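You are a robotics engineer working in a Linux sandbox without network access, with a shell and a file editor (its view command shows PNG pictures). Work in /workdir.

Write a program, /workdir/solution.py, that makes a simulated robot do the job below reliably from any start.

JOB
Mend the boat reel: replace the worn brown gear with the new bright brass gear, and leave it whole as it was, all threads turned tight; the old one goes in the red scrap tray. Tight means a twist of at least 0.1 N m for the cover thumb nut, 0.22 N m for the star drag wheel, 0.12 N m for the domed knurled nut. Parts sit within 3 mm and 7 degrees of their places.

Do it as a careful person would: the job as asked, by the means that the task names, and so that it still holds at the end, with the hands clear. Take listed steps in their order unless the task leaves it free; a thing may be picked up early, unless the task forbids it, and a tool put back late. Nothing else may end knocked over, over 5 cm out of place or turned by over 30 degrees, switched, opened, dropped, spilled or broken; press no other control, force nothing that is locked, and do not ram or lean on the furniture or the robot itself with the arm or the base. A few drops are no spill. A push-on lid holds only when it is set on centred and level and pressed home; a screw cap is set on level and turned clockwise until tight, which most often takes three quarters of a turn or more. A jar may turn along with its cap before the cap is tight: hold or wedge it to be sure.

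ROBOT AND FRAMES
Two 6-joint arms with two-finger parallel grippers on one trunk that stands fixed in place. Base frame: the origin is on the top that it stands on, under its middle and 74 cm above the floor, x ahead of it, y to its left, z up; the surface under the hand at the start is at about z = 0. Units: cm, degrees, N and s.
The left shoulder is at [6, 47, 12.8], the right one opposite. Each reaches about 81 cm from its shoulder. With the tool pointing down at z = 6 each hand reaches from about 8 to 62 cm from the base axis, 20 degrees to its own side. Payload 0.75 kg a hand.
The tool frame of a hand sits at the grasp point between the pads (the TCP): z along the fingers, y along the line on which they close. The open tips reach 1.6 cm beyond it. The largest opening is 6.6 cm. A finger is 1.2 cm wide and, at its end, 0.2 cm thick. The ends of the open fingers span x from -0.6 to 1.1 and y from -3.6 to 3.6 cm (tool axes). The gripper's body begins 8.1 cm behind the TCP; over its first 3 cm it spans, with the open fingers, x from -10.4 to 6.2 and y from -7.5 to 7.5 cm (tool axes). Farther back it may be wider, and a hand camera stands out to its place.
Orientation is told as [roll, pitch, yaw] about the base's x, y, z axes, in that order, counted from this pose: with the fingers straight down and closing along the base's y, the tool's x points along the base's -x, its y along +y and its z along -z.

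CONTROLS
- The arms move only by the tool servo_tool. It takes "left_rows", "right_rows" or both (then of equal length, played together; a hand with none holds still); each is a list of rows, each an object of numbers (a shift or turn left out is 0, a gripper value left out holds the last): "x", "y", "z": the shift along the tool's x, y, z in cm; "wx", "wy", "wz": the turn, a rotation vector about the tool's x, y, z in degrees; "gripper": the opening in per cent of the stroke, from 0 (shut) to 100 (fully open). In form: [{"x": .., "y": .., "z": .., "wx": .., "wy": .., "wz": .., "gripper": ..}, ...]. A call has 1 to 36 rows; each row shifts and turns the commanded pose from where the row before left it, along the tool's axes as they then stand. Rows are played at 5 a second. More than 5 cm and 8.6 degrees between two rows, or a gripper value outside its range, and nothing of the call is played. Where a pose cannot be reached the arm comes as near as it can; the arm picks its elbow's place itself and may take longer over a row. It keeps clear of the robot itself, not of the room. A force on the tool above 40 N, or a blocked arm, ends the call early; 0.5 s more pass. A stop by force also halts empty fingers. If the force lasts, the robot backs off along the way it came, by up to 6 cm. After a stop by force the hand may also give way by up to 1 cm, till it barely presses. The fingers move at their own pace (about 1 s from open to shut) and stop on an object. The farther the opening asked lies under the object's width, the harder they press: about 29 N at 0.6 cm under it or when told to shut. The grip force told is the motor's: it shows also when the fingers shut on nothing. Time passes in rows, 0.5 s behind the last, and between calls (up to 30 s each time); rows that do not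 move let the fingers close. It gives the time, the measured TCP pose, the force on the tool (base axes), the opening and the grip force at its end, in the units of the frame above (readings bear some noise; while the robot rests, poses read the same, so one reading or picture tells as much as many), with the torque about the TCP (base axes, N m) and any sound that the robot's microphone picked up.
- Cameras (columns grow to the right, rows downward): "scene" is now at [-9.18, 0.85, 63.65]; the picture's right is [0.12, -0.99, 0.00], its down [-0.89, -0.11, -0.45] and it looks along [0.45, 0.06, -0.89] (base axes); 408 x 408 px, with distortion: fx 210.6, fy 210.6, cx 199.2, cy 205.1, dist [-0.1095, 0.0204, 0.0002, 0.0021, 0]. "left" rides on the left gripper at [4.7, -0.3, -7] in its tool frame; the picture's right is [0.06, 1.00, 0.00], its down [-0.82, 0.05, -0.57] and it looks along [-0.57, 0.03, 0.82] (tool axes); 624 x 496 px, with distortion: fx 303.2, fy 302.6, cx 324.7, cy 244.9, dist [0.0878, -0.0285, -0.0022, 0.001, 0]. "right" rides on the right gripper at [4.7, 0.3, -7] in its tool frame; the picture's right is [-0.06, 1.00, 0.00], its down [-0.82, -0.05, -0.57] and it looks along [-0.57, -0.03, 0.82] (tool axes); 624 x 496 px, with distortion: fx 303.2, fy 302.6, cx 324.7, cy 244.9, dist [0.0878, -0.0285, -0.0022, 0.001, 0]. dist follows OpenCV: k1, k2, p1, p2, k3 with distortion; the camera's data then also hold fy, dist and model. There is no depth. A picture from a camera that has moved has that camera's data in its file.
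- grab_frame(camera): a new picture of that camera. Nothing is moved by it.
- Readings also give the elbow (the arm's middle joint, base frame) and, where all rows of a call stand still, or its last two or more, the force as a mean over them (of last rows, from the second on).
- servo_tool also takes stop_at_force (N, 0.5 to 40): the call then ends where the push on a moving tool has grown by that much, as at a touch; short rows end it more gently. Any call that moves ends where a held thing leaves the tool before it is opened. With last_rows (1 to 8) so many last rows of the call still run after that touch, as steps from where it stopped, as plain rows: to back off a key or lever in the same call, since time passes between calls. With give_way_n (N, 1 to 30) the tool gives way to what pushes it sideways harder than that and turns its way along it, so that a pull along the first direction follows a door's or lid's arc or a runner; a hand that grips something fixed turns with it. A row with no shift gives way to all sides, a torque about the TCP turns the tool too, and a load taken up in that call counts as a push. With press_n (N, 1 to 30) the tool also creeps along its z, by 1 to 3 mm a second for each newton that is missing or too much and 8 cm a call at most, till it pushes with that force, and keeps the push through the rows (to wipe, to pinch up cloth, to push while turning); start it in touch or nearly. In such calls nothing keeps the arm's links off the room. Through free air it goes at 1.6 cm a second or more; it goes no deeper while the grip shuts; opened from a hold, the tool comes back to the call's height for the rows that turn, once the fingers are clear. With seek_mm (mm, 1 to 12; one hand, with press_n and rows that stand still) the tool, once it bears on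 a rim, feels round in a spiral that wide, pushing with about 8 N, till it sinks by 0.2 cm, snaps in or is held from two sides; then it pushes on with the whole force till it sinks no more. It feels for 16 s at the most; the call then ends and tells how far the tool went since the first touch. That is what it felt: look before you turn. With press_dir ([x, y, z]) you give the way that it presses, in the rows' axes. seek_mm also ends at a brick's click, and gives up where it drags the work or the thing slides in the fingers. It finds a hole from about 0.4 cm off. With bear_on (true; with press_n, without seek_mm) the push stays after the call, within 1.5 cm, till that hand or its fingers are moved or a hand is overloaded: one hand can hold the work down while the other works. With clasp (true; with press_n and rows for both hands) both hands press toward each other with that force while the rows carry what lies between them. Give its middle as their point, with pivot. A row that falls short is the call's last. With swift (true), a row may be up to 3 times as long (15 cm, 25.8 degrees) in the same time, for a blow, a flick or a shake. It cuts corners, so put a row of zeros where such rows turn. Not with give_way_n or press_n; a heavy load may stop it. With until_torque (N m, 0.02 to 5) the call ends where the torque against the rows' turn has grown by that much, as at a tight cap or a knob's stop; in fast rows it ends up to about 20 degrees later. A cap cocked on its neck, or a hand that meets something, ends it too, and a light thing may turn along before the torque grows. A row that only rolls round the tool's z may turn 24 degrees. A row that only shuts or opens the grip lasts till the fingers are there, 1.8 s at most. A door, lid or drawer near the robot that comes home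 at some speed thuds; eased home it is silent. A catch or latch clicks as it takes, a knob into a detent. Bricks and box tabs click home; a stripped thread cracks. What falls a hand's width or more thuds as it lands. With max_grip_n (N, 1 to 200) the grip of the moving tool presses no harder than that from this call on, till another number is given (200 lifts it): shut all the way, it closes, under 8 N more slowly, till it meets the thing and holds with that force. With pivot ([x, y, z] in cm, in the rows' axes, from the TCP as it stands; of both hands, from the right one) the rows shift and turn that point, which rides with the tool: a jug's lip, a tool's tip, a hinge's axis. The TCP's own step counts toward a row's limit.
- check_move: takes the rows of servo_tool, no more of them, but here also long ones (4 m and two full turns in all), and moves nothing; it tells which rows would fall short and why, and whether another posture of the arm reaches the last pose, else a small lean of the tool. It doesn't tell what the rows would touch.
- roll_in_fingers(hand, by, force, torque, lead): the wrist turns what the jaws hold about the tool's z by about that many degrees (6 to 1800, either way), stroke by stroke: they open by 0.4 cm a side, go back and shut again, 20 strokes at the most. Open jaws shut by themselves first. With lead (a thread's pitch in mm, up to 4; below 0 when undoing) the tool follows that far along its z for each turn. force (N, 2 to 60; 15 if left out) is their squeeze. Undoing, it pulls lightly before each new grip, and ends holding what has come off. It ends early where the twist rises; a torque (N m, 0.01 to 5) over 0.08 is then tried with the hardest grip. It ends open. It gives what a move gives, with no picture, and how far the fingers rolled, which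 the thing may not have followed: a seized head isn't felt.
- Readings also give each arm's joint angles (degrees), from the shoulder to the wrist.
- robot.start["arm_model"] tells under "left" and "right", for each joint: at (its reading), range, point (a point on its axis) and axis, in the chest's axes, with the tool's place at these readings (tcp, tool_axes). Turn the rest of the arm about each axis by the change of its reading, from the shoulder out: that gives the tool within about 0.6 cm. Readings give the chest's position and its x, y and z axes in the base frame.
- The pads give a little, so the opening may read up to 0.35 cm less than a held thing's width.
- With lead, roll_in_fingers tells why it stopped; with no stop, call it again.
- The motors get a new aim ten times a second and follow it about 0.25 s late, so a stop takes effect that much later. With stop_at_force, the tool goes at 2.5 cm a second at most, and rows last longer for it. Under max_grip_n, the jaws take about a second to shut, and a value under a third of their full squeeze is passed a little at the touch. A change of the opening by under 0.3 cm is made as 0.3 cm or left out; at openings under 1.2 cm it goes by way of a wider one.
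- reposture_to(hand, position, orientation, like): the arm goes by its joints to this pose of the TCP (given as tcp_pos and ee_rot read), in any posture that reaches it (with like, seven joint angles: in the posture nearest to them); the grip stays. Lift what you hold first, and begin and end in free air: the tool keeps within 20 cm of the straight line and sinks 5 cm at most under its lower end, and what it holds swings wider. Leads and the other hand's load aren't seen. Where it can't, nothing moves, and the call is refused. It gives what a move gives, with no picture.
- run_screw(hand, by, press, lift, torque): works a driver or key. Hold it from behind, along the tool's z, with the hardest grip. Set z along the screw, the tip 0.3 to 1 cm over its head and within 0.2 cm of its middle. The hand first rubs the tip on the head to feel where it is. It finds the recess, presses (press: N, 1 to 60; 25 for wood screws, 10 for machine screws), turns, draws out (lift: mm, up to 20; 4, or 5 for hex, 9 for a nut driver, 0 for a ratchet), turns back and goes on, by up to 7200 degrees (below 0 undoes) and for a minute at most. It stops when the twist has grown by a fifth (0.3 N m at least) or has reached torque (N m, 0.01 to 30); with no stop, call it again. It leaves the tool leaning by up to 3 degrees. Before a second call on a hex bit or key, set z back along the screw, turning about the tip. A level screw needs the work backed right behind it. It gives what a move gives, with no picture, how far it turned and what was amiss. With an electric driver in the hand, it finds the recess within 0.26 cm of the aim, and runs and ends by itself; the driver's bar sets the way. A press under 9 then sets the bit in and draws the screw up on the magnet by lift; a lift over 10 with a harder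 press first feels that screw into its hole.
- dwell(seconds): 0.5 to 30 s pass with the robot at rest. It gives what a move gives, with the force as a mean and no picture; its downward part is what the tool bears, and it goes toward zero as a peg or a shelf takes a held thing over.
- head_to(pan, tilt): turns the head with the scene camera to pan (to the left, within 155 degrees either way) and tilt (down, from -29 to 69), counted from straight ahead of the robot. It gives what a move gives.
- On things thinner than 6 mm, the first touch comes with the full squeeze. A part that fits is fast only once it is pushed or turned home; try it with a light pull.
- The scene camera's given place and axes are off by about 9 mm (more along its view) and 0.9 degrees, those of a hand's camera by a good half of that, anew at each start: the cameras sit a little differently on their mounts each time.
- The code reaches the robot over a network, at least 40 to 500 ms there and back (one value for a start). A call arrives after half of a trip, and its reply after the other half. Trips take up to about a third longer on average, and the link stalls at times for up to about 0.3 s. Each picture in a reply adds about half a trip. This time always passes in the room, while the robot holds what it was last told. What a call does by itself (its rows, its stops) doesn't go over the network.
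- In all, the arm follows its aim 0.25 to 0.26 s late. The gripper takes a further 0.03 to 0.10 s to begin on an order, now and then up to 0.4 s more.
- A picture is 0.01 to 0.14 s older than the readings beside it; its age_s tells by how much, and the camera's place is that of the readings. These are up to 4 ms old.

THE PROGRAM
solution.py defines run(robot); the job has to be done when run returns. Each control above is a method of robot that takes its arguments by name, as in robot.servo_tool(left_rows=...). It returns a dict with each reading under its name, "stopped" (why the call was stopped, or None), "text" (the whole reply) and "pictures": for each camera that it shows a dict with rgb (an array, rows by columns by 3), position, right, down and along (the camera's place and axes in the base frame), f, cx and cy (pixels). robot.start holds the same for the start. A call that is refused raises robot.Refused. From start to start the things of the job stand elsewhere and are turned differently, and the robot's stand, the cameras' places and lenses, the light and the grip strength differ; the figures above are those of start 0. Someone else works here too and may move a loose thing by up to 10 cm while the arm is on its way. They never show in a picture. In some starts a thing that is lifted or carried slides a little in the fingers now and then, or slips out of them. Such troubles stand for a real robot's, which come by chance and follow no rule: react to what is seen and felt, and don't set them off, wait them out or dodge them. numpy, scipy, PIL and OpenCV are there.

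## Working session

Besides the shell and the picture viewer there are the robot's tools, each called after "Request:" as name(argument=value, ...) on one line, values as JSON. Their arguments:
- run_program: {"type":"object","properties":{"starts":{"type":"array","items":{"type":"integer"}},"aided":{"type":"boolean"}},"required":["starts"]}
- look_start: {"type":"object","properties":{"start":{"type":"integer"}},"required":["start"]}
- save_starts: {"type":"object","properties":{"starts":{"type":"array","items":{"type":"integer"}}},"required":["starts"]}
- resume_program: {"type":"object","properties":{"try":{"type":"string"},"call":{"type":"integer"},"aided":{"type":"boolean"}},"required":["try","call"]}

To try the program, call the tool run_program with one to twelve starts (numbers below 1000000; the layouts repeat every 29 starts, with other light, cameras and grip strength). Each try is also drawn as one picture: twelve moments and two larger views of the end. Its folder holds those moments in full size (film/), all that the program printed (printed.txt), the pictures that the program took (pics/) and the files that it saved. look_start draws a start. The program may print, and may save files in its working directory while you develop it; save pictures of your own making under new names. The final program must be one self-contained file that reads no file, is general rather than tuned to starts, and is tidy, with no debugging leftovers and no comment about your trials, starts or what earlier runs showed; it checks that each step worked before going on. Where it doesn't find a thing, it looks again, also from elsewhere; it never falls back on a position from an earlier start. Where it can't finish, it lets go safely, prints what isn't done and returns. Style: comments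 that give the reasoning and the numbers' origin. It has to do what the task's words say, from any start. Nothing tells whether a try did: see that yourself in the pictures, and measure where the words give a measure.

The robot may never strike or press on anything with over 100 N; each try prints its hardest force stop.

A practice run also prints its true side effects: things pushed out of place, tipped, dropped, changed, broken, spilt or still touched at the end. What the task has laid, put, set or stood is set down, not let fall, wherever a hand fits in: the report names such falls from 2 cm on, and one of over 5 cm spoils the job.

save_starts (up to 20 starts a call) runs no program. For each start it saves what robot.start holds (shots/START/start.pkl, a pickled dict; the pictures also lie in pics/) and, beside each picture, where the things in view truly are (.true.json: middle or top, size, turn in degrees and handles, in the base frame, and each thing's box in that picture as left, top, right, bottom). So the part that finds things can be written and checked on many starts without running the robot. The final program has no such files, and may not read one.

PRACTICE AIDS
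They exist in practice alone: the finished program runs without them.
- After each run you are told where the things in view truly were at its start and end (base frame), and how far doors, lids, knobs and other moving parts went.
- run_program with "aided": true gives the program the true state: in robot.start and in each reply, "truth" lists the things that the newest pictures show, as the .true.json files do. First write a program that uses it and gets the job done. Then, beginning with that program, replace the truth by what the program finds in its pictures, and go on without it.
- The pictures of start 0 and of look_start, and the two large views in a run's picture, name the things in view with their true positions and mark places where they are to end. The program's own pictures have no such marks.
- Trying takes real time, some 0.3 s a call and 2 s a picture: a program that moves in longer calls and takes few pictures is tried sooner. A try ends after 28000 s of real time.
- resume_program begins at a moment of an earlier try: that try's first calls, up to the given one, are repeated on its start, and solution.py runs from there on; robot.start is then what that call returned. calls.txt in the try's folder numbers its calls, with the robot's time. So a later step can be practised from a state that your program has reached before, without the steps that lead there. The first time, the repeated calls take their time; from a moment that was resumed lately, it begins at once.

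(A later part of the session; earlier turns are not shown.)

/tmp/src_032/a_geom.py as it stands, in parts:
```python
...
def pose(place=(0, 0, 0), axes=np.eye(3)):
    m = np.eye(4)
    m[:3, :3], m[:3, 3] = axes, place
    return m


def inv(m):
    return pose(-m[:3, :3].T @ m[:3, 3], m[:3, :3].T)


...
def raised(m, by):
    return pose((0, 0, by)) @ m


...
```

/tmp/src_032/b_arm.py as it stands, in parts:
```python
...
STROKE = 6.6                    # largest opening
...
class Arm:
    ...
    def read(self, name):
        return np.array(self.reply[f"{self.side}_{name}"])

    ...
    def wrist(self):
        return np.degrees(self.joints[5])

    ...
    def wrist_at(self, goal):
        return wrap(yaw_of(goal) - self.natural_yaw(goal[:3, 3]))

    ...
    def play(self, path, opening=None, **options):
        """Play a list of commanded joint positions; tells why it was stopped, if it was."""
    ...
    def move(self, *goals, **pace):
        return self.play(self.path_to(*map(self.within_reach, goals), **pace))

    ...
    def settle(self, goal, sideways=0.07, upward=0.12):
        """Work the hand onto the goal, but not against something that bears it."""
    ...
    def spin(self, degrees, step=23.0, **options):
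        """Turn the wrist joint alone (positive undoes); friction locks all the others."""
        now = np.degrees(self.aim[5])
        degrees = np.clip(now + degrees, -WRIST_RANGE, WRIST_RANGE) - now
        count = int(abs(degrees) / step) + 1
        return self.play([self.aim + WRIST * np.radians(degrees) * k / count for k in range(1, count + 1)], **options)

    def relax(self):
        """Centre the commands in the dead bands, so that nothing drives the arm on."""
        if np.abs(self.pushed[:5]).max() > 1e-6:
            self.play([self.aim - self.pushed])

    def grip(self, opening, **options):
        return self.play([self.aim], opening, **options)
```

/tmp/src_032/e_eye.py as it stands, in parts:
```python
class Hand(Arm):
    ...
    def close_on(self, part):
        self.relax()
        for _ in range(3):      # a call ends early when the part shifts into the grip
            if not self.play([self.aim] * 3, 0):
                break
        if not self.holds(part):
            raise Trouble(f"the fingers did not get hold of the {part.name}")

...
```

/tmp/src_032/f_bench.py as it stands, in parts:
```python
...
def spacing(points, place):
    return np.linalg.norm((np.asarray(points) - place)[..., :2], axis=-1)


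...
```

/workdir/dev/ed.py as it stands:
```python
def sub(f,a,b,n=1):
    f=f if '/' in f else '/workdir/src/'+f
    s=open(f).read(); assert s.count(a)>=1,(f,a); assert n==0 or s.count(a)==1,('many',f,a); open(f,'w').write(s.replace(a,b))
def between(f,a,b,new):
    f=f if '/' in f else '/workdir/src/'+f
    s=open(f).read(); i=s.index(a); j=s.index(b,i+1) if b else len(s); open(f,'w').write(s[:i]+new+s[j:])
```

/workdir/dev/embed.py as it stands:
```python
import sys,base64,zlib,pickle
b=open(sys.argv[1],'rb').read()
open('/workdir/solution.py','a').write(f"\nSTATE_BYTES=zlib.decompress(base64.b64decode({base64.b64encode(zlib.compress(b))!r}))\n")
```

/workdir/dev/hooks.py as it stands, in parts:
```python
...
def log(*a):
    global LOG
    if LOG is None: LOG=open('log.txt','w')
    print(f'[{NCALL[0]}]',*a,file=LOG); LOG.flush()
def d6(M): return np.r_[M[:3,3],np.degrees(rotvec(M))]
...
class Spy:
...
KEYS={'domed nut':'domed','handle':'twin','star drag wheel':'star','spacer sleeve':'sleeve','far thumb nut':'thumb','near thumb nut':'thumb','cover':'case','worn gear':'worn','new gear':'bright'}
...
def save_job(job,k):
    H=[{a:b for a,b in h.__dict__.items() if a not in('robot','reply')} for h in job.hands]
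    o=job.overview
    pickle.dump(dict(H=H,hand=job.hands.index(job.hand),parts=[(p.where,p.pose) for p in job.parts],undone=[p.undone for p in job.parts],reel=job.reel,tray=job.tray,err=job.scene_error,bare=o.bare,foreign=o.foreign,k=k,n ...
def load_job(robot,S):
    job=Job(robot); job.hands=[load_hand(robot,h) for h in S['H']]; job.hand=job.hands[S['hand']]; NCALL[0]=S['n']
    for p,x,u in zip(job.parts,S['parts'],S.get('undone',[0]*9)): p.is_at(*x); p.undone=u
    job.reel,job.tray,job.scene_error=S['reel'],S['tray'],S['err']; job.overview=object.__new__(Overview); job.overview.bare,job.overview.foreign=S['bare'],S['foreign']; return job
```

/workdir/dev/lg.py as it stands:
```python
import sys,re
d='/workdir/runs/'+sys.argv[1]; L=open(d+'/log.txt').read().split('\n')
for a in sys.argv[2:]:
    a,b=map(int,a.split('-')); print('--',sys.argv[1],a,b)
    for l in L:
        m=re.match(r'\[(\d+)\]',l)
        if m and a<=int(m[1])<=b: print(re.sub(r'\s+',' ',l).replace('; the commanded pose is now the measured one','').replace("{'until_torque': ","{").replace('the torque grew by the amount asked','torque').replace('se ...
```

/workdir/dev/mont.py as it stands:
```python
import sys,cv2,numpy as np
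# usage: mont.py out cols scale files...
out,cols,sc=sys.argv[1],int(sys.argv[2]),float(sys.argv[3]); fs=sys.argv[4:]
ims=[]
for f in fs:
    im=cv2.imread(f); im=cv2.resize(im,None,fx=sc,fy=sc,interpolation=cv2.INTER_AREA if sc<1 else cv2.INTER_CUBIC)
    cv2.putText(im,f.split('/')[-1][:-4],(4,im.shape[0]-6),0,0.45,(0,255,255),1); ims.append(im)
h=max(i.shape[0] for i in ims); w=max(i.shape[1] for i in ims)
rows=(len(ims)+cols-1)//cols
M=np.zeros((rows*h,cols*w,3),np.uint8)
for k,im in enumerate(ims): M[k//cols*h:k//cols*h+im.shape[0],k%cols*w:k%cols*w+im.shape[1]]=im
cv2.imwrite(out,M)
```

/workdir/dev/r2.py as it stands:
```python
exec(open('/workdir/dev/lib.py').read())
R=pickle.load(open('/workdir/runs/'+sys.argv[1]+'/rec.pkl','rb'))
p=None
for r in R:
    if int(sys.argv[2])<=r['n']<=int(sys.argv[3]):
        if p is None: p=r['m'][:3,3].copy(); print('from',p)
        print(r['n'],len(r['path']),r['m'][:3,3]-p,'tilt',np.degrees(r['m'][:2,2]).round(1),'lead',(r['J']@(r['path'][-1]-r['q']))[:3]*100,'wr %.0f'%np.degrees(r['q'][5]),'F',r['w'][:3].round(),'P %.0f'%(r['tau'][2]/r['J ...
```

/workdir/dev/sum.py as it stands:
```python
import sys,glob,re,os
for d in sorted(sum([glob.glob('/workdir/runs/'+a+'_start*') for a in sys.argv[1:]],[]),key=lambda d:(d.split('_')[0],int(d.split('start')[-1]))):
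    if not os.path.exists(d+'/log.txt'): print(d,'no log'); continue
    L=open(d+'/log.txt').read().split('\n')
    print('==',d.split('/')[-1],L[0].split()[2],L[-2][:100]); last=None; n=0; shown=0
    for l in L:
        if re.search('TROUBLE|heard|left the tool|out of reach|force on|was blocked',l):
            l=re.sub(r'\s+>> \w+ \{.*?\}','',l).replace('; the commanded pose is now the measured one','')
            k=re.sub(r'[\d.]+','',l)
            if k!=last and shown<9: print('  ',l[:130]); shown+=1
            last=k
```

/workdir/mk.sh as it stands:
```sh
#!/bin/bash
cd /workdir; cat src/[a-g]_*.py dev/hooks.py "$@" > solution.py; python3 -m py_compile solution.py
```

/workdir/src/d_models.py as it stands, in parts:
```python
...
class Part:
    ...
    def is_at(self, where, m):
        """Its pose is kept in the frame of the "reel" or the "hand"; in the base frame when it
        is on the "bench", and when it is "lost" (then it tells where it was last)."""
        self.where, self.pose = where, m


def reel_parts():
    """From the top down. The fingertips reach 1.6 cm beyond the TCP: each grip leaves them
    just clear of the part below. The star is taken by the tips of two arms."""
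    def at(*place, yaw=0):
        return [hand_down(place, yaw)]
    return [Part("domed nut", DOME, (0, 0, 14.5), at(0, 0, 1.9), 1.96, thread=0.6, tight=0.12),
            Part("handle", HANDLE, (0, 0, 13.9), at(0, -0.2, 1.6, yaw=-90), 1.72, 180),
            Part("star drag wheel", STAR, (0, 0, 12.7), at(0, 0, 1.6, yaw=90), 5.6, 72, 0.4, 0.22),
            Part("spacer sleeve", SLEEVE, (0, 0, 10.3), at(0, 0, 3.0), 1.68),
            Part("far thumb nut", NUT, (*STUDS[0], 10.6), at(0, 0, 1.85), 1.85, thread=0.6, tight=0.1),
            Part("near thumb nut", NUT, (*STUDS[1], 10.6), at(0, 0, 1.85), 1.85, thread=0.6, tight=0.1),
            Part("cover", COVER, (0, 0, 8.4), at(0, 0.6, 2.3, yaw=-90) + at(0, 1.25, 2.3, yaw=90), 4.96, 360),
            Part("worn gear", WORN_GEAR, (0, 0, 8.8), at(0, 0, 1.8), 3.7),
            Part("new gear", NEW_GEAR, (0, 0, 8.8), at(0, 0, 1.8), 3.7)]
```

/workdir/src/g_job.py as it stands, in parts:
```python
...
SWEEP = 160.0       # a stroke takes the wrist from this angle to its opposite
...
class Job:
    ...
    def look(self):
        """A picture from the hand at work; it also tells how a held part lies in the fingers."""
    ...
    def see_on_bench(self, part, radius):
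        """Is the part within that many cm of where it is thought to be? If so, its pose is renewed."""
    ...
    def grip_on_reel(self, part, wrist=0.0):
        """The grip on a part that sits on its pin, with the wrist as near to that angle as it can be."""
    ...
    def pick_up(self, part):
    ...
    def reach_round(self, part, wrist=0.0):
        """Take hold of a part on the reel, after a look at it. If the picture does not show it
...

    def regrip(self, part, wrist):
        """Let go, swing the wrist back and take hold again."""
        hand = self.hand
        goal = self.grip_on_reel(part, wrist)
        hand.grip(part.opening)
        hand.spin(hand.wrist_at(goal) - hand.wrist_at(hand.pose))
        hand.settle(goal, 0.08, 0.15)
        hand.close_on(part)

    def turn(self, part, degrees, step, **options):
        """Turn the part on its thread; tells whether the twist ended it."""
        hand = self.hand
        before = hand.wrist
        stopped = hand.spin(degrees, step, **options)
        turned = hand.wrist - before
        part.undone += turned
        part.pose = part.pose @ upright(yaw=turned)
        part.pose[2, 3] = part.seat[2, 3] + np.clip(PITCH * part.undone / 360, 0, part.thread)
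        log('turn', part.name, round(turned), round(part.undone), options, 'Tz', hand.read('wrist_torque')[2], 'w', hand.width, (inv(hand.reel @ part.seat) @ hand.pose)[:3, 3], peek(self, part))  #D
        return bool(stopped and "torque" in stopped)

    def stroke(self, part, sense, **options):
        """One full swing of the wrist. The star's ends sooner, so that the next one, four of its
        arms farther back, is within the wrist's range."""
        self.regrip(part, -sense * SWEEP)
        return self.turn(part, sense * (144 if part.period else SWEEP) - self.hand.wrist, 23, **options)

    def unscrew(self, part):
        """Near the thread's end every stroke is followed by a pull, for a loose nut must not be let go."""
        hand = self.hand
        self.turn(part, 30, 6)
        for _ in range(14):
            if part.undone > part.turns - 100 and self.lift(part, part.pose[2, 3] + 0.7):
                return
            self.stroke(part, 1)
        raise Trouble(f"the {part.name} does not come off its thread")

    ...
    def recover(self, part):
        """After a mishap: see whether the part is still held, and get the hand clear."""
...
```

Request:
run_program(starts=[3,12,10,27], aided=true)

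```text
start 3: the program ran to its end; ended at 414 s after 286 calls; force stops 0; side effects: none; picture: runs/033_start3/film.png
truly, at the start (base frame, cm): bright brass gear middle [20.4, -16.9, 1.6], turned -31.0 degrees; gear case cover middle [22.0, 1.0, 9.9], turned -90.0 degrees; twin knob handle middle [22.0, -0.3, 15.6], turned -90.0 degrees; cover thumb nut middle [24.1, 3.8, 11.3], turned -90.0 degrees; cover thumb nut middle [19.9, 3.8, 11.3], turned -90.0 degrees; star drag wheel middle [22.0, -0.5, 13.2], turned -90.0 degrees; domed knurled nut middle [22.0, -0.3, 15.3], turned -90.0 degrees; red scrap tray top [21.3, 18.0, 0.4], turned -90.0 degrees; red scrap tray middle [21.3, 18.0, 1.1], turned -90.0 degrees; yellow parts board middle [22.9, -22.3, 0.9], turned -91.0 degrees; surf reel spool middle [30.8, 38.8, 3.0], turned -90.0 degrees; leaflet middle [53.4, 1.3, 13.3], turned -92.0 degrees; clutch hood middle [20.3, 38.5, 1.7], turned -90.0 degrees; white parts board middle [27.2, 45.0, 0.8], turned -90.0 degrees; roller clutch middle [19.8, 46.2, 1.6], turned -90.0 degrees; surf reel rotor middle [30.6, 50.5, 3.7], turned -90.0 degrees
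truly, at the end (base frame, cm): bright brass gear middle [20.4, -16.9, 1.6], turned -31.0 degrees; gear case cover middle [22.0, 1.0, 9.9], turned -90.0 degrees; white spacer sleeve middle [22.0, -0.3, 11.5], turned -90.0 degrees; twin knob handle middle [2.8, 15.3, 1.7], turned -95.0 degrees; cover thumb nut middle [24.1, 3.8, 11.3], turned -90.0 degrees; cover thumb nut middle [19.9, 3.8, 11.3], turned -90.0 degrees; star drag wheel middle [22.2, -0.2, 13.2], turned 34.0 degrees; domed knurled nut middle [11.9, 14.0, 0.8], turned 146.0 degrees; red scrap tray top [21.3, 18.0, 0.4], turned -90.0 degrees; surf reel spool middle [30.8, 38.8, 3.0], turned -90.0 degrees; clutch hood middle [20.3, 38.5, 1.7], turned -90.0 degrees; surf reel rotor middle [30.6, 50.5, 3.7], turned -90.0 degrees; white parts board middle [27.2, 45.0, 0.8], turned -90.0 degrees; roller clutch middle [19.8, 46.2, 1.6], turned -90.0 degrees; pinion bearing middle [19.8, 52.8, 1.6], turned -90.0 degrees; yellow parts board middle [22.9, -22.3, 0.9], turned -91.0 degrees
DONE

start 12: the program ran to its end; ended at 404 s after 292 calls; force stops 0; side effects: none; picture: runs/033_start12/film.png
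truly, at the start (base frame, cm): bright brass gear middle [14.4, 10.1, 0.8], turned 64.0 degrees; gear case cover middle [27.0, -4.0, 9.9], turned -90.0 degrees; twin knob handle middle [27.0, -5.3, 15.6], turned -90.0 degrees; cover thumb nut middle [29.1, -1.2, 11.3], turned -90.0 degrees; cover thumb nut middle [24.9, -1.2, 11.3], turned -90.0 degrees; star drag wheel middle [27.0, -5.5, 13.2], turned -90.0 degrees; domed knurled nut middle [27.0, -5.3, 15.3], turned -90.0 degrees; red scrap tray top [26.3, 13.0, 0.4], turned -90.0 degrees; red scrap tray middle [26.3, 13.0, 1.1], turned -90.0 degrees; surf reel spool middle [35.8, 33.8, 3.0], turned -90.0 degrees; clutch hood middle [25.3, 33.5, 1.7], turned -90.0 degrees; yellow parts board middle [31.2, -26.0, 0.9], turned -90.0 degrees; white parts board middle [32.2, 40.0, 0.8], turned -90.0 degrees; roller clutch middle [24.8, 41.2, 1.6], turned -90.0 degrees; surf reel rotor middle [35.6, 45.5, 3.7], turned -90.0 degrees; leaflet middle [63.3, -8.6, 13.3], turned -91.0 degrees
truly, at the end (base frame, cm): bright brass gear middle [14.4, 10.1, 0.8], turned 64.0 degrees; gear case cover middle [27.0, -4.0, 9.9], turned -90.0 degrees; twin knob handle middle [12.6, -9.3, 1.7], turned -100.0 degrees; cover thumb nut middle [29.1, -1.2, 11.3], turned -90.0 degrees; cover thumb nut middle [24.9, -1.2, 11.3], turned -90.0 degrees; star drag wheel middle [26.8, -5.3, 13.2], turned 176.0 degrees; domed knurled nut middle [16.1, -17.7, 0.8], turned -151.0 degrees; red scrap tray top [26.3, 13.0, 0.4], turned -90.0 degrees; surf reel spool middle [35.8, 33.8, 3.0], turned -90.0 degrees; roller clutch middle [24.8, 41.2, 1.6], turned -90.0 degrees; surf reel rotor middle [35.6, 45.5, 3.7], turned -90.0 degrees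; clutch hood middle [25.3, 33.5, 1.7], turned -90.0 degrees; pinion bearing middle [24.8, 47.8, 1.6], turned -90.0 degrees; white parts board middle [32.2, 40.0, 0.8], turned -90.0 degrees; yellow parts board middle [31.2, -26.0, 0.9], turned -90.0 degrees; red scrap tray middle [26.3, 13.0, 1.1], turned -90.0 degrees
DONE

start 10: the program ran to its end; ended at 556 s after 363 calls; force stops 0; side effects: none; picture: runs/033_start10/film.png
truly, at the start (base frame, cm): bright brass gear middle [1.4, -16.2, 1.2], turned 116.0 degrees; gear case cover middle [22.0, 1.0, 9.9], turned -90.0 degrees; twin knob handle middle [22.0, -0.3, 15.6], turned -90.0 degrees; cover thumb nut middle [24.1, 3.8, 11.3], turned -90.0 degrees; cover thumb nut middle [19.9, 3.8, 11.3], turned -90.0 degrees; star drag wheel middle [22.0, -0.5, 13.2], turned -90.0 degrees; domed knurled nut middle [22.0, -0.3, 15.3], turned -90.0 degrees; red scrap tray top [21.3, 18.0, 0.4], turned -90.0 degrees; leaflet middle [48.6, -9.5, 13.3], turned -106.0 degrees; red scrap tray middle [21.3, 18.0, 1.1], turned -90.0 degrees; surf reel spool middle [30.8, 38.8, 3.0], turned -90.0 degrees; yellow parts board middle [15.3, -21.5, 0.9], turned -73.0 degrees; clutch hood middle [20.3, 38.5, 1.7], turned -90.0 degrees; white parts board middle [27.2, 45.0, 0.8], turned -90.0 degrees; roller clutch middle [19.8, 46.2, 1.6], turned -90.0 degrees; surf reel rotor middle [30.6, 50.5, 3.7], turned -90.0 degrees
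truly, at the end (base frame, cm): bright brass gear middle [1.4, -16.2, 1.2], turned 116.0 degrees; gear case cover middle [22.0, 1.0, 9.9], turned -90.0 degrees; white spacer sleeve middle [22.0, -0.3, 11.5], turned -90.0 degrees; twin knob handle middle [2.7, 15.7, 1.7], turned -96.0 degrees; cover thumb nut middle [24.1, 3.8, 11.3], turned -90.0 degrees; cover thumb nut middle [19.9, 3.8, 11.3], turned -90.0 degrees; star drag wheel middle [22.2, -0.2, 13.2], turned 40.0 degrees; domed knurled nut middle [11.8, 13.6, 0.8], turned 166.0 degrees; red scrap tray top [21.3, 18.0, 0.4], turned -90.0 degrees; surf reel spool middle [30.8, 38.8, 3.0], turned -90.0 degrees; clutch hood middle [20.3, 38.5, 1.7], turned -90.0 degrees; surf reel rotor middle [30.6, 50.5, 3.7], turned -90.0 degrees; white parts board middle [27.2, 45.0, 0.8], turned -90.0 degrees; roller clutch middle [19.8, 46.2, 1.6], turned -90.0 degrees; pinion bearing middle [19.8, 52.8, 1.6], turned -90.0 degrees; yellow parts board middle [15.3, -21.5, 0.9], turned -73.0 degrees
DONE

start 27: the program ran to its end; ended at 404 s after 269 calls; force stops 0; side effects: none; picture: runs/033_start27/film.png
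truly, at the start (base frame, cm): bright brass gear middle [6.3, -10.9, 0.8], turned -155.0 degrees; gear case cover middle [27.0, -4.0, 9.9], turned -90.0 degrees; twin knob handle middle [27.0, -5.3, 15.6], turned -90.0 degrees; cover thumb nut middle [29.1, -1.2, 11.3], turned -90.0 degrees; cover thumb nut middle [24.9, -1.2, 11.3], turned -90.0 degrees; star drag wheel middle [27.0, -5.5, 13.2], turned -90.0 degrees; domed knurled nut middle [27.0, -5.3, 15.3], turned -90.0 degrees; red scrap tray top [26.3, 13.0, 0.4], turned -90.0 degrees; red scrap tray middle [26.3, 13.0, 1.1], turned -90.0 degrees; yellow parts board middle [31.2, -26.0, 0.9], turned -90.0 degrees; surf reel spool middle [35.8, 33.8, 3.0], turned -90.0 degrees; clutch hood middle [25.3, 33.5, 1.7], turned -90.0 degrees; leaflet middle [61.9, -8.2, 13.3], turned -93.0 degrees
truly, at the end (base frame, cm): bright brass gear middle [6.3, -10.9, 0.8], turned -155.0 degrees; gear case cover middle [27.0, -4.0, 9.9], turned -90.0 degrees; twin knob handle middle [13.1, -18.7, 1.7], turned -104.0 degrees; cover thumb nut middle [29.1, -1.2, 11.3], turned -90.0 degrees; cover thumb nut middle [24.9, -1.2, 11.3], turned -90.0 degrees; star drag wheel middle [26.8, -5.1, 13.2], turned 136.0 degrees; domed knurled nut middle [12.1, -8.8, 0.8], turned 165.0 degrees; red scrap tray top [26.3, 13.0, 0.4], turned -90.0 degrees; surf reel spool middle [35.8, 33.8, 3.0], turned -90.0 degrees; roller clutch middle [24.8, 41.2, 1.6], turned -90.0 degrees; surf reel rotor middle [35.6, 45.5, 3.7], turned -90.0 degrees; clutch hood middle [25.3, 33.5, 1.7], turned -90.0 degrees; pinion bearing middle [24.8, 47.8, 1.6], turned -90.0 degrees; white parts board middle [32.2, 40.0, 0.8], turned -90.0 degrees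; yellow parts board middle [31.2, -26.0, 0.9], turned -90.0 degrees; red scrap tray middle [26.3, 13.0, 1.1], turned -90.0 degrees
DONE
```

```bash
cd /workdir && python3 dev/sum.py 033; python3 dev/lg.py 033_start3 125-400 | grep -v "reel p" | cut -c1-140
```

```text
== 033_start3 left [286] DONE
== 033_start10 left [363] DONE
   [288] TROUBLE the fingers did not get hold of the star drag wheel
== 033_start12 right [292] DONE
   [107] stopped in row 1 (right hand): the held thing left the tool
   [107] TROUBLE the right arm was stopped on its way (stopped in row 1 (right hand): the held thing left the tool)
== 033_start27 right [269] DONE
-- 033_start3 125 400
[127] onpin p0127 star drag wheel 0.86 [-0. -0. -0.02 0.23 0.08 -0.17] TRUE [22.0, -0.5, 13.2] y-90 t0
[141] turn star drag wheel 29 29 {} Tz -0.05 w 5.46 [-0.02 -0.06 1.69] 
[148] turn star drag wheel 244 273 {} Tz -0.05 w 5.46 [-0.03 0.01 1.71] 
[156] turn star drag wheel 288 560 {} Tz -0.03 w 5.46 [-0.01 0.01 1.94] 
[163] turn star drag wheel 289 849 {} Tz -0.06 w 5.46 [-0.06 -0.1 1.88] 
[169] turn star drag wheel 288 1137 {} Tz -0.04 w 5.46 [-0.04 -0.12 1.84] 
[173] turn star drag wheel 287 1424 {} Tz -0.04 w 5.46 [-0.03 -0.03 1.86] 
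[177] blocked 16 1.0 0.6
[178] lift star drag wheel False 5.46 [ 5.5 -17.3 10.2]
[184] turn star drag wheel 289 1713 {} Tz -0.02 w 5.46 [0. 0.04 2.04] 
[186] lift star drag wheel True 5.46 [-2.8 11.7 -8. ]
[191] lift star drag wheel True 5.46 [-4.6 9.1 -7.9]
[191] spot star drag wheel [10. 20. 0.] 1.3
[193] inhand p0193 star drag wheel 0.87 [ 0.04 -0.01 -0.16 -0.89 -2.44 -3.36]
[206] laid star drag wheel [ 9.97 19.62 -0.03 -0.5 1.33 161.53]
[207] onbench p0207 star drag wheel 0.81 [ 9.99 19.63 -0.08 0.22 0.04 161.32] TRUE [10.3, 19.8, 0.5] y72 t0
[207] CHECKPOINT 13 t 288.0
[207] STEP mount star drag wheel
[210] onbench p0210 star drag wheel 0.69 [ 10.01 19.64 -0.02 0.11 0.09 161.41] TRUE [10.3, 19.8, 0.5] y72 t0
[212] onbench p0212 star drag wheel 0.76 [ 9.99 19.63 0. 0.02 -0.24 161.48] TRUE [10.3, 19.8, 0.5] y72 t0
[223] blocked 19 0.46 -0.06
[226] picked star drag wheel 5.47 [-0.06 0.38 -0.04 0.18 -1.08 0.24]
[229] inhand p0229 star drag wheel 0.89 [-0.05 0.06 0.01 -0.36 -0.06 -4.97]
[232] inhand p0232 star drag wheel 0.85 [-0.01 0.01 -0.01 0.51 0.14 -0.29]
[235] over star drag wheel [ 0.02 -0.02 3.09]
[245] blocked 14 0.12 -0.07
[246] lowered star drag wheel [ 0.01 0. 0.42 -0.26 0.45 144.15] [-0.1 -1.4 4.7] 
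[256] turn star drag wheel -302 1138 {0.08} Tz 0.05 w 5.46 [ 0. -0.04 2. ] 
[260] turn star drag wheel -288 850 {0.08} Tz 0.06 w 5.46 [-0.03 0.01 1.97] 
[264] turn star drag wheel -288 562 {0.08} Tz 0.08 w 5.46 [-0.01 -0.03 1.89] 
[268] turn star drag wheel -288 274 {0.08} Tz 0.07 w 5.47 [-0.06 -0.01 1.92] 
[275] >> {0.08} stopped in row 13 (left hand): torque
[275] turn star drag wheel -280 -6 {0.08} Tz -0.15 w 5.46 [-0.02 -0.02 1.51] 
[279] >> {0.396} stopped in row 11 (left hand): torque
[279] turn star drag wheel -17 -22 {0.396} Tz -0.08 w 5.47 [ 0.04 -0.07 1.5 ] 
[282] >> {0.396} stopped in row 7 (left hand): torque
[282] turn star drag wheel -9 -32 {0.396} Tz -0.26 w 4.42 [ 0.36 -0.72 1.57] 
[285] onpin p0285 star drag wheel 0.84 [ -0. 0. -0.02 -0.01 0.6 -19.53] TRUE [22.2, -0.2, 13.2] y34 t0
[285] CHECKPOINT 14 t 407.4
[286] DONE
```

```bash
cd /workdir && for s in 10 12 27; do grep -h "0.396\|0.33\b\|0.275\|TROUBLE" runs/033_start$s/log.txt | grep -v ">>" | cut -c1-140; done; python3 dev/r2.py 033_start3 275 283 | cut -c1-120; python3 dev/lg.py 033_start12 95-135 | cut -c1-150
```

```text
[286] turn star drag wheel -18 -23 {'until_torque': 0.396} Tz -0.29 w 4.67 [ 0.36 -0.51  1.62] 
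[288] TROUBLE the fingers did not get hold of the star drag wheel
[319] turn star drag wheel -29 -57 {'until_torque': 0.396} Tz -0.08 w 4.45 [-0.03 -0.66  1.49] 
[321] TROUBLE the fingers did not get hold of the star drag wheel
[326] onpin p0326 star drag wheel 0.91 [ -0.     0.    -0.01   0.33  -0.   -20.14] TRUE [22.2, -0.2, 13.2] y34 t0
[356] turn star drag wheel -1 -60 {'until_torque': 0.396} Tz -0.22 w 5.47 [0.03 0.   1.66] 
[359] turn star drag wheel -2 -62 {'until_torque': 0.396} Tz -0.35 w 4.79 [ 0.34 -0.4   1.68] 
[362] onpin p0362 star drag wheel 0.81 [ -0.     0.    -0.05  -0.29   0.33 -13.75] TRUE [22.2, -0.2, 13.2] y40 t0
[107] TROUBLE the right arm was stopped on its way (stopped in row 1 (right hand): the held thing left the tool; the commanded pose is now t
[114] onpin p0114 handle 0.86 [-0.02 -0.    0.02 -0.69 -2.32  0.33] TRUE [26.9, -5.3, 15.6] y-90 t2
[285] turn star drag wheel -17 -20 {'until_torque': 0.396} Tz -0.09 w 5.47 [-0.06  0.07  1.66] 
[288] turn star drag wheel -1 -22 {'until_torque': 0.396} Tz -0.16 w 5.47 [-0.05  0.06  1.66] 
[262] turn star drag wheel -15 -59 {'until_torque': 0.396} Tz -0.09 w 5.47 [-0.01  0.05  1.5 ] 
[265] turn star drag wheel -2 -61 {'until_torque': 0.396} Tz -0.31 w 5.47 [-0.01  0.04  1.51] 
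from [22.08 -0.4  14.2 ]
275 13 [0. 0. 0.] tilt [1.2 1.2] lead [-0.    0.04  0.51] wr -135 F [ 3. -9.  4.] P 10 w 5.46  the torque grew by the am
276 1 [ 0.   -0.05  0.01] tilt [1.2 1.1] lead [-0.    0.05 -0.01] wr -133 F [  3. -10.   4.] P 11 w 6.56 
277 10 [-0.01 -0.06  0.01] tilt [1.3 1.1] lead [ 0.03  0.07 -0.01] wr 80 F [ 0. -1.  0.] P 1 w 6.56 
278 3 [-0.01 -0.04 -0.  ] tilt [1.2 1.1] lead [0.03 0.05 0.  ] wr 81 F [  3. -10.   6.] P 12 w 5.47 
279 19 [ 0.06 -0.06 -0.01] tilt [1.3 1. ] lead [-0.04  0.07  0.01] wr 64 F [  3. -10.   6.] P 12 w 5.47  the torque grew
280 1 [ 0.07 -0.09 -0.01] tilt [1.3 0.9] lead [-0.01  0.03 -0.  ] wr 65 F [  4. -10.   5.] P 11 w 6.17 
281 3 [ 0.07 -0.05 -0.01] tilt [1.3 1. ] lead [-0.01 -0.01  0.  ] wr 65 F [  3. -11.   4.] P 12 w 5.47 
282 19 [ 0.37 -0.71  0.06] tilt [ 2.  -0.8] lead [-0.31  0.64 -0.08] wr 55 F [ 3. -6.  2.] P 7 w 4.42 the torque grew by
283 1 [ 0.4  -0.74  0.08] tilt [ 2.  -0.9] lead [-0.03  0.03 -0.02] wr 56 F [ 2. -2.  0.] P 2 w 6.6 
-- 033_start12 95 135
[106] lift handle True 1.79 [-4.7 -9.4 -6.5]
[106] spot handle [12.5 -9. 0. ] 1.3
[107] >> {} stopped in row 1 (right hand): the held thing left the tool
[107] TROUBLE the right arm was stopped on its way (stopped in row 1 (right hand): the held thing left the tool)
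[111] onpin p0111 handle 0.83 [-0.02 0. 0.03 -0.56 -2.44 0.35] TRUE [26.9, -5.3, 15.6] y-90 t2
[114] reel p0114 0.85 [-0.03 0.03 -0.03 -0.06 0.11 0.1 ]
[114] onpin p0114 handle 0.86 [-0.02 -0. 0.02 -0.69 -2.32 0.33] TRUE [26.9, -5.3, 15.6] y-90 t2
[134] lift handle True 1.67 [ -5.9 -11.3 -6.7]
[134] spot handle [12.5 -9. 0. ] 1.3
```

```bash
cd /workdir && grep CHECKPOINT runs/033_start3/log.txt; cat > dev/t_pad.py <<'E'
def run(robot):
    robot=Spy(robot); S=pickle.loads(STATE_BYTES); job=load_job(robot,S); part=job.stack[2]; hand=job.hand
    job.reach_round(part,0)
    for x in (1.4,1.2,1.0,0.6,0.3,0.15,0,-0.15,-0.3,-0.45,-0.6):
        hand.grip(STROKE); g=job.grip_on_reel(part,0); hand.settle(g@pose((x,0,0)),0.04,0.1); hand.relax(); a=d6(inv(g)@hand.pose)
        hand.play([hand.aim]*3,0); log('pad',x,a[[0,1,2,5]],d6(inv(g)@hand.pose)[[0,1,2,5]],hand.width,hand.read('gripper_force'))
    hand.grip(STROKE)
E
./mk.sh dev/t_pad.py; python3 dev/embed.py runs/033_start3/state_2.pkl
```

```text
[23] CHECKPOINT 0 t 31.4
[90] CHECKPOINT 1 t 139.0
[124] CHECKPOINT 2 t 176.7
[207] CHECKPOINT 13 t 288.0
[285] CHECKPOINT 14 t 407.4
```

Request:
resume_program(try="runs/033_start3", call=124, aided=true)

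```text
start 3: the program ran to its end; ended at 294 s after 118 calls; force stops 0; side effects: none; picture: runs/034_start3/film.png
truly, at the start (base frame, cm): bright brass gear middle [20.4, -16.9, 1.6], turned -31.0 degrees; gear case cover middle [22.0, 1.0, 9.9], turned -90.0 degrees; twin knob handle middle [22.0, -0.3, 15.6], turned -90.0 degrees; cover thumb nut middle [24.1, 3.8, 11.3], turned -90.0 degrees; cover thumb nut middle [19.9, 3.8, 11.3], turned -90.0 degrees; star drag wheel middle [22.0, -0.5, 13.2], turned -90.0 degrees; domed knurled nut middle [22.0, -0.3, 15.3], turned -90.0 degrees; red scrap tray top [21.3, 18.0, 0.4], turned -90.0 degrees; red scrap tray middle [21.3, 18.0, 1.1], turned -90.0 degrees; yellow parts board middle [22.9, -22.3, 0.9], turned -91.0 degrees; surf reel spool middle [30.8, 38.8, 3.0], turned -90.0 degrees; leaflet middle [53.4, 1.3, 13.3], turned -92.0 degrees; clutch hood middle [20.3, 38.5, 1.7], turned -90.0 degrees; white parts board middle [27.2, 45.0, 0.8], turned -90.0 degrees; roller clutch middle [19.8, 46.2, 1.6], turned -90.0 degrees; surf reel rotor middle [30.6, 50.5, 3.7], turned -90.0 degrees
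truly, at the end (base frame, cm): bright brass gear middle [20.4, -16.9, 1.6], turned -31.0 degrees; gear case cover middle [22.0, 1.0, 9.9], turned -90.0 degrees; white spacer sleeve middle [22.0, -0.3, 11.5], turned -90.0 degrees; twin knob handle middle [2.8, 15.3, 1.7], turned -95.0 degrees; cover thumb nut middle [24.1, 3.8, 11.3], turned -90.0 degrees; cover thumb nut middle [19.9, 3.8, 11.3], turned -90.0 degrees; star drag wheel middle [22.0, -0.5, 13.2], turned -91.0 degrees; domed knurled nut middle [11.9, 14.0, 0.8], turned 146.0 degrees; red scrap tray top [21.3, 18.0, 0.4], turned -90.0 degrees; red scrap tray middle [21.3, 18.0, 1.1], turned -90.0 degrees; yellow parts board middle [22.9, -22.3, 0.9], turned -91.0 degrees; leaflet middle [53.4, 1.3, 13.3], turned -92.0 degrees; clutch hood middle [20.3, 38.5, 1.7], turned -90.0 degrees; surf reel spool middle [30.8, 38.8, 3.0], turned -90.0 degrees
```

```bash
cd /workdir && grep pad runs/034*/log.txt
```

```text
[148] pad 1.4 [ 1.33  0.02  0.1  -0.12] [ 1.39 -0.02  0.08 -0.01] 5.3 31.6
[155] pad 1.2 [ 1.21  0.01  0.1  -0.02] [ 1.41 -0.02  0.08  0.09] 5.22 31.1
[163] pad 1.0 [ 0.98 -0.01  0.05 -0.01] [ 0.98 -0.03  0.05 -0.01] 5.46 32.1
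[170] pad 0.6 [ 0.6   0.01 -0.04  0.14] [ 0.62 -0.05 -0.04  0.14] 5.46 32.0
[181] pad 0.3 [ 0.44 -0.   -0.01 -0.07] [ 0.44 -0.03 -0.01 -0.07] 5.46 31.8
[192] pad 0.15 [ 0.11  0.02 -0.06  0.15] [ 0.09 -0.03 -0.06  0.15] 5.46 32.0
[203] pad 0 [-0.01 -0.05 -0.02  0.34] [-0.03 -0.   -0.    0.34] 5.46 31.8
[214] pad -0.15 [-0.08  0.03  0.04  0.03] [-0.03 -0.02  0.03 -0.07] 5.46 31.6
[221] pad -0.3 [-0.29  0.02 -0.19 -0.07] [-0.93 -0.02 -0.33 -0.39] 2.75 32.4
[232] pad -0.45 [-0.43  0.08  0.07 -0.05] [-0.52 -0.14  0.05  0.75] 5.05 31.8
[241] pad -0.6 [-0.59 -0.02  0.03  0.44] [-0.99 -0.01 -0.08  0.23] 2.86 32.7
```

```bash
cd /workdir && cat > /tmp/e.py <<'E'
exec(open('/workdir/dev/ed.py').read())
sub('d_models.py','at(0, 0, 1.6, yaw=90), 5.6, 72','at(0, -0.5, 1.6, yaw=90), 5.46, 72')
between('g_job.py','    def regrip(self','    def turn(self','''    def regrip(self, part, wrist, inward=0.0):
        """Let go, swing the wrist back and take hold again, by that share nearer to the part's axis."""
        hand = self.hand
        goal = self.grip_on_reel(part, wrist)
        goal[:2, 3] += inward * ((hand.reel @ part.seat)[:2, 3] - goal[:2, 3])
        hand.grip(part.opening)
        hand.spin(hand.wrist_at(goal) - hand.wrist_at(hand.pose))
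        hand.settle(goal, 0.08, 0.15)
        hand.close_on(part)

''')
between('g_job.py','    def stroke(self','    def unscrew(self','''    def stroke(self, part, sense, **options):
        """One full swing of the wrist. The star's is four of its arms long, and its tips are
        held near the pads' edges, so that the wrist turns it about its own axis."""
        self.regrip(part, -sense * SWEEP, inward=0.7)
        return self.turn(part, sense * (144 if part.period else SWEEP) - self.hand.wrist, 23, **options)

''')
E
python3 /tmp/e.py; python3 dev/lg.py 032_start14 600-710 | cut -c1-150;  python3 dev/r2.py 032_start14 606 619 | cut -c1-120; ls runs/032_start14/film; python3 dev/mont.py /tmp/a.png 2 1 runs/032_start14/film/10_* runs/032_start14/p060[0-9].png
```

```text
-- 032_start14 600 710
[605] laid worn gear [25.83 8.69 0.41 -0.6 0.18 28.45]
[606] onbench p0606 worn gear 0.77 [25.82 8.69 0.4 -0.11 0. 28.45] TRUE [26.2, 8.0, 1.2] y-56 t0
[606] CHECKPOINT 8 t 821.7
[606] STEP mount new gear
[609] search new gear scene [(0.61, array([ 33.04, -15.88, 0.4 ]))] TRUE [33.6, -16.8, 1.2] y-46 t13
[612] onbench p0612 new gear 0.76 [ 33.51 -16.24 0.62 -12.88 0.32 0. ] TRUE [33.6, -16.8, 1.2] y-46 t13
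[614] onbench p0614 new gear 0.75 [ 33.5 -16.3 0.57 -11.93 0.41 -0.01] TRUE [33.6, -16.8, 1.2] y-46 t13
[617] blocked 19 0.39 -2.75
[618] TROUBLE the fingers do not get down round the new gear
[623] onbench p0623 new gear 0.88 [ 33.47 -16.26 0.57 -12.89 0.14 0.01] TRUE [33.6, -16.8, 1.2] y-46 t13
[625] onbench p0625 new gear 0.78 [ 33.48 -16.31 0.58 -12.18 0.58 -0.04] TRUE [33.6, -16.8, 1.2] y-46 t13
[628] blocked 16 0.38 -2.75
[629] TROUBLE the fingers do not get down round the new gear
[634] onbench p0634 new gear 0.93 [ 33.5 -16.27 0.45 -12.2 -2.06 -1.51] TRUE [33.6, -16.8, 1.2] y-46 t13
[636] onbench p0636 new gear 0.78 [ 33.51 -16.31 0.54 -11.89 -0.42 -1.68] TRUE [33.6, -16.8, 1.2] y-46 t13
[639] blocked 16 0.38 -2.95
[640] TROUBLE the fingers do not get down round the new gear
[645] onbench p0645 new gear 0.88 [ 33.46 -16.28 0.62 -12.2 -0.1 -1.72] TRUE [33.6, -16.8, 1.2] y-46 t13
[647] onbench p0647 new gear 0.79 [ 33.48 -16.3 0.6 -12.24 -0.29 -1.68] TRUE [33.6, -16.8, 1.2] y-46 t13
[650] blocked 16 0.38 -2.97
[651] TROUBLE the fingers do not get down round the new gear
[656] onbench p0656 new gear 0.93 [ 33.51 -16.26 0.58 -11.81 -0.17 -1.69] TRUE [33.6, -16.8, 1.2] y-46 t13
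[658] onbench p0658 new gear 0.76 [ 33.47 -16.27 0.6 -11.64 -0.26 -1.68] TRUE [33.6, -16.8, 1.2] y-46 t13
[661] blocked 20 0.39 -2.88
[662] TROUBLE the fingers do not get down round the new gear
[667] onbench p0667 new gear 0.94 [ 33.52 -16.3 0.47 -11.46 -2.31 -3.13] TRUE [33.6, -16.8, 1.2] y-46 t13
[669] onbench p0669 new gear 0.78 [ 33.44 -16.32 0.61 -12.44 -0.15 -3.34] TRUE [33.6, -16.8, 1.2] y-46 t13
[671] >> {} stopped in row 5 (right hand): the arm was blocked (hand on something outside)
[678] blocked 13 0.5 -2.38
[679] TROUBLE the fingers do not get down round the new gear
[684] onbench p0684 new gear 0.73 [ 33.46 -16.29 0.53 -10.96 2.42 -1.96] TRUE [33.6, -16.8, 1.2] y-46 t13
[686] onbench p0686 new gear 0.72 [ 33.54 -16.32 0.6 -12.98 1.16 -1.83] TRUE [33.6, -16.8, 1.2] y-46 t13
[691] blocked 15 0.21 -1.84
[692] TROUBLE the fingers do not get down round the new gear
[697] onbench p0697 new gear 0.75 [ 33.49 -16.29 0.62 -13.52 0.87 -1.75] TRUE [33.6, -16.8, 1.2] y-46 t13
[699] onbench p0699 new gear 0.73 [ 33.5 -16.36 0.66 -13.75 1.55 -1.83] TRUE [33.6, -16.8, 1.2] y-46 t13
[705] blocked 15 0.3 -0.99
[706] TROUBLE the fingers do not get down round the new gear
[708] GAVE UP the fingers do not get down round the new gear
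from [27.07 39.14 32.9 ]
607 27 [0. 0. 0.] tilt [-0.5 -2.9] lead [-0.14  0.04  0.39] wr 17 F [-0. -1. -5.] P -5 w 5.19 
610 1 [  0.78 -80.24  -0.69] tilt [ 0.5 -2.6] lead [ 0.19  0.07 -0.08] wr -22 F [-6. -4. -7.] P -9 w 6.55 
611 23 [  6.26 -55.91 -23.88] tilt [ 1.3 -3.4] lead [ 0.02  0.02 -0.61] wr -129 F [1. 1. 5.] P 5 w 6.55 
613 7 [  7.68 -55.44 -26.72] tilt [  1.9 -14.9] lead [-0.41  0.47 -0.95] wr -44 F [ -2. -13.   9.] P -4 w 6.47 
615 1 [  7.41 -55.23 -27.14] tilt [  1.7 -15.5] lead [-0.15  0.25 -0.53] wr -45 F [ 0. -4.  4.] P -1 w 5.13 
616 2 [  7.79 -55.57 -28.04] tilt [  2.  -13.8] lead [-0.8  -0.08 -1.67] wr -44 F [ 8.  3. 19.] P 30 w 5.05 
617 1 [  7.74 -55.61 -28.04] tilt [  1.8 -14. ] lead [-1.68  0.21 -2.09] wr -45 F [14. -2. 20.] P 32 w 4.99 
618 1 [  7.75 -55.63 -28.03] tilt [  1.9 -14. ] lead [-0.76 -0.02 -1.67] wr -44 F [ 4. -4. 18.] P 16 w 5.05 
619 1 [  7.75 -55.63 -28.03] tilt [  1.9 -14. ] lead [-0.76 -0.02 -1.67] wr -44 F [ 5. -4. 16.] P 16 w 5.05 
00_0s.png
01_31s.png
02_70s.png
03_123s.png
04_174s.png
05_240s.png
06_336s.png
07_470s.png
08_620s.png
09_745s.png
10_829s.png
11_965s.png
```

View /tmp/a.png

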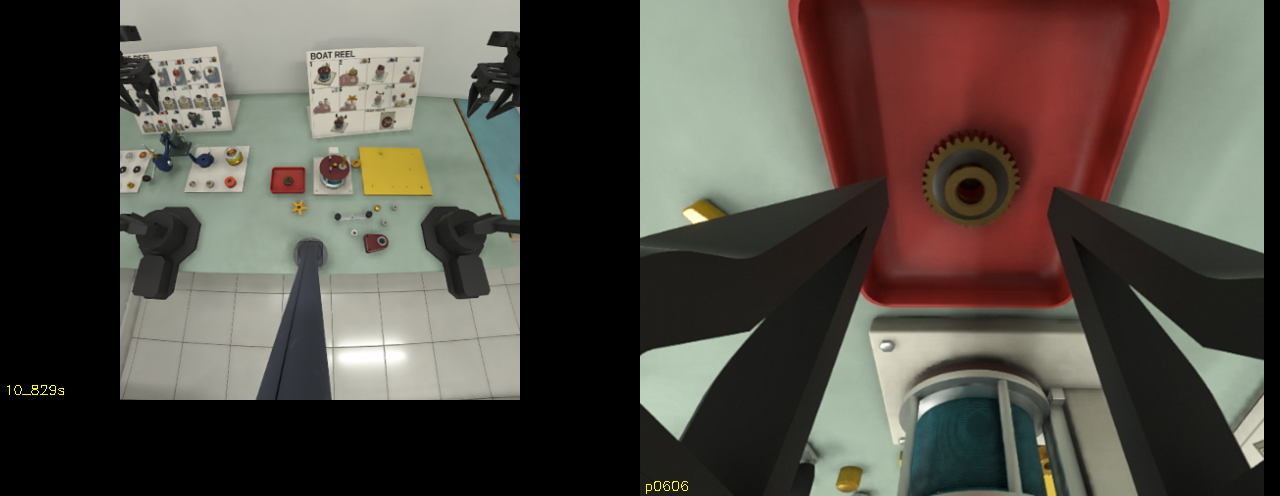

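```bash
cd /workdir && grep CHECKPOINT runs/032_start28/log.txt | tr '\n' ' '; cat > dev/t_drop.py <<'E'
def true_of(job,part,near):
    c=[t for t in job.robot.truth or [] if 'centre' in t and KEYS[part.name] in t['name']]
    return min(c,key=lambda t:spacing(np.array(t['centre']),near)) if c else None
def run(robot):
    robot=Spy(robot); S=pickle.loads(STATE_BYTES); job=load_job(robot,S); hand=job.hand
    for h in (5,10,17):
      for part in job.stack+[job.worn]:
        if part.where!='bench': continue
        try:
            job.pick_up(part); p=hand.pose[:3,3].copy()
            hand.move(raised(hand.pose,h-1.5)); hand.grip(hand.width+0.4); hand.grip(STROKE); part.is_at('bench',raised(hand.pose@part.pose,-h))
            hand.look(); t=true_of(job,part,p)
            log('DROP',part.name,h,None if t is None else (np.array(t['centre'])-p*[1,1,0],t['tilt']))
            if t is None or t['tilt']>20: part.is_at('lost',part.pose)
            else: job.see_on_bench(part,5)
        except Trouble as e:
            log('DROP trouble',part.name,e); job.recover(part); part.is_at('lost',part.pose)
    save_job(job,'end')
E
./mk.sh dev/t_drop.py; python3 dev/embed.py runs/032_start28/state_8.pkl
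```

```text
[23] CHECKPOINT 0 t 32.2 [89] CHECKPOINT 1 t 135.1 [122] CHECKPOINT 2 t 170.8 [236] CHECKPOINT 3 t 305.5 [275] CHECKPOINT 4 t 344.3 [356] CHECKPOINT 5 t 461.6 [430] CHECKPOINT 6 t 574.9 [478] CHECKPOINT 7 t 623.6 [558] CHECKPOINT 8 t 704.1 [638] CHECKPOINT 9 t 788.6 [692] CHECKPOINT 10 t 846.4 [772] CHECKPOINT 11 t 971.3 [873] CHECKPOINT 12 t 1116.7 [921] CHECKPOINT 13 t 1163.4 [1171] CHECKPOINT 14 t 1437.6 [1262] CHECKPOINT 15 t 1517.8 [1353] CHECKPOINT 16 t 1661.8 
```

Request:
resume_program(try="runs/032_start28", call=558, aided=true)

```text
start 28: the program ran to its end; ended at 1015 s after 300 calls; force stops 0; side effects: none; picture: runs/035_start28/film.png
truly, at the start (base frame, cm): bright brass gear middle [36.0, -3.1, 0.8], turned -42.0 degrees; gear case cover middle [22.0, 1.0, 9.9], turned -90.0 degrees; twin knob handle middle [22.0, -0.3, 15.6], turned -90.0 degrees; cover thumb nut middle [24.1, 3.8, 11.3], turned -90.0 degrees; cover thumb nut middle [19.9, 3.8, 11.3], turned -90.0 degrees; star drag wheel middle [22.0, -0.5, 13.2], turned -90.0 degrees; domed knurled nut middle [22.0, -0.3, 15.3], turned -90.0 degrees; red scrap tray top [21.3, 18.0, 0.4], turned -90.0 degrees; yellow parts board middle [26.2, -21.0, 0.9], turned -90.0 degrees; red scrap tray middle [21.3, 18.0, 1.1], turned -90.0 degrees; leaflet middle [56.1, -8.4, 13.3], turned -88.0 degrees; surf reel spool middle [30.8, 38.8, 3.0], turned -90.0 degrees; clutch hood middle [20.3, 38.5, 1.7], turned -90.0 degrees
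truly, at the end (base frame, cm): bright brass gear middle [36.0, -3.1, 0.8], turned -42.0 degrees; gear case cover middle [8.5, 29.1, 1.5], turned -64.0 degrees; white spacer sleeve middle [13.8, 22.4, 0.9], turned 149.0 degrees; twin knob handle middle [1.9, 16.8, 1.7], turned -97.0 degrees; cover thumb nut middle [17.3, 26.4, 1.0], turned 29.0 degrees; cover thumb nut middle [-2.2, 21.2, 0.7], turned 97.0 degrees; star drag wheel middle [7.4, 18.0, 0.5], turned 163.0 degrees; domed knurled nut middle [8.0, 14.8, 0.8], turned 3.0 degrees; worn brown gear middle [18.4, 18.1, 1.2], turned -123.0 degrees; red scrap tray top [21.3, 18.8, 0.4], turned -90.0 degrees; clutch hood middle [20.3, 38.5, 1.7], turned -90.0 degrees; red scrap tray middle [21.3, 18.8, 1.1], turned -90.0 degrees; surf reel spool middle [30.8, 38.8, 3.0], turned -90.0 degrees; white parts board middle [27.2, 45.0, 0.8], turned -90.0 degrees; surf reel rotor middle [30.6, 50.5, 3.7], turned -90.0 degrees; yellow parts board middle [26.2, -21.0, 0.9], turned -90.0 degrees
```

```bash
cd /workdir && grep "DROP\|>>" runs/035*/log.txt | cut -c1-150
```

```text
[579] DROP domed nut 5 (array([-2.87,  0.55,  0.8 ]), 180)
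[598] DROP handle 5 (array([0.25, 0.36, 1.7 ]), 0)
[625] DROP star drag wheel 5 (array([-0.14, -0.34,  0.5 ]), 0)
[646] DROP spacer sleeve 5 (array([-0.06, -5.36,  0.9 ]), 90)
[668] DROP far thumb nut 5 (array([-4.1 , -2.76,  1.  ]), 90)
[688] DROP near thumb nut 5 (array([1.2, 7.2, 0.7]), 0)
[710] DROP cover 5 (array([1.35, 1.5 , 1.5 ]), 0)
[736] DROP worn gear 5 (array([-2.03, -0.43,  1.2 ]), 180)
[753]    >> servo_tool {} heard: thud
[755] DROP handle 10 (array([ 0.34, -0.01,  1.7 ]), 0)
[773]    >> servo_tool {} heard: thud
[775] DROP star drag wheel 10 (array([ 0.83, -0.27,  0.5 ]), 0)
[779] DROP trouble near thumb nut the near thumb nut is not where it was
[801]    >> servo_tool {} heard: thud
[803] DROP cover 10 (array([1.35, 0.96, 1.5 ]), 0)
[822]    >> servo_tool {} heard: thud
[824] DROP handle 17 (array([0.3 , 0.22, 1.7 ]), 0)
[850]    >> servo_tool {} heard: thud
[852] DROP star drag wheel 17 (array([-2.02, -1.71,  0.5 ]), 0)
[856] DROP trouble cover the cover is not where it was
```

```bash
cd /workdir && python3 dev/lg.py 035_start28 803-804 853-857 | cut -c1-160; python3 dev/mont.py /tmp/a.png 3 0.8 runs/035_start28/p0579.png runs/035_start28/p0646.png runs/035_start28/p0668.png runs/035_start28/p0736.png runs/035_start28/p0804.png runs/035_start28/p0856.png
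```

```text
-- 035_start28 803 804
[803] DROP cover 10 (array([1.35, 0.96, 1.5 ]), 0)
[804] onbench p0804 cover 0.47 [ 8.64 27.97 -0.1 0.5 0.18 11.92] TRUE [8.5, 29.1, 1.5] y-64 t0
-- 035_start28 853 857
[853] onbench p0853 star drag wheel 0.86 [ 7.11 17.96 -0.06 0. -0.01 -107.1 ] TRUE [7.4, 18.0, 0.5] y163 t0
[856] onbench p0856 cover 0.47 [ 8.6 27.99 -0.07 0.43 0.17 12.21] TRUE [8.5, 29.1, 1.5] y-64 t0
[856] DROP trouble cover the cover is not where it was
```

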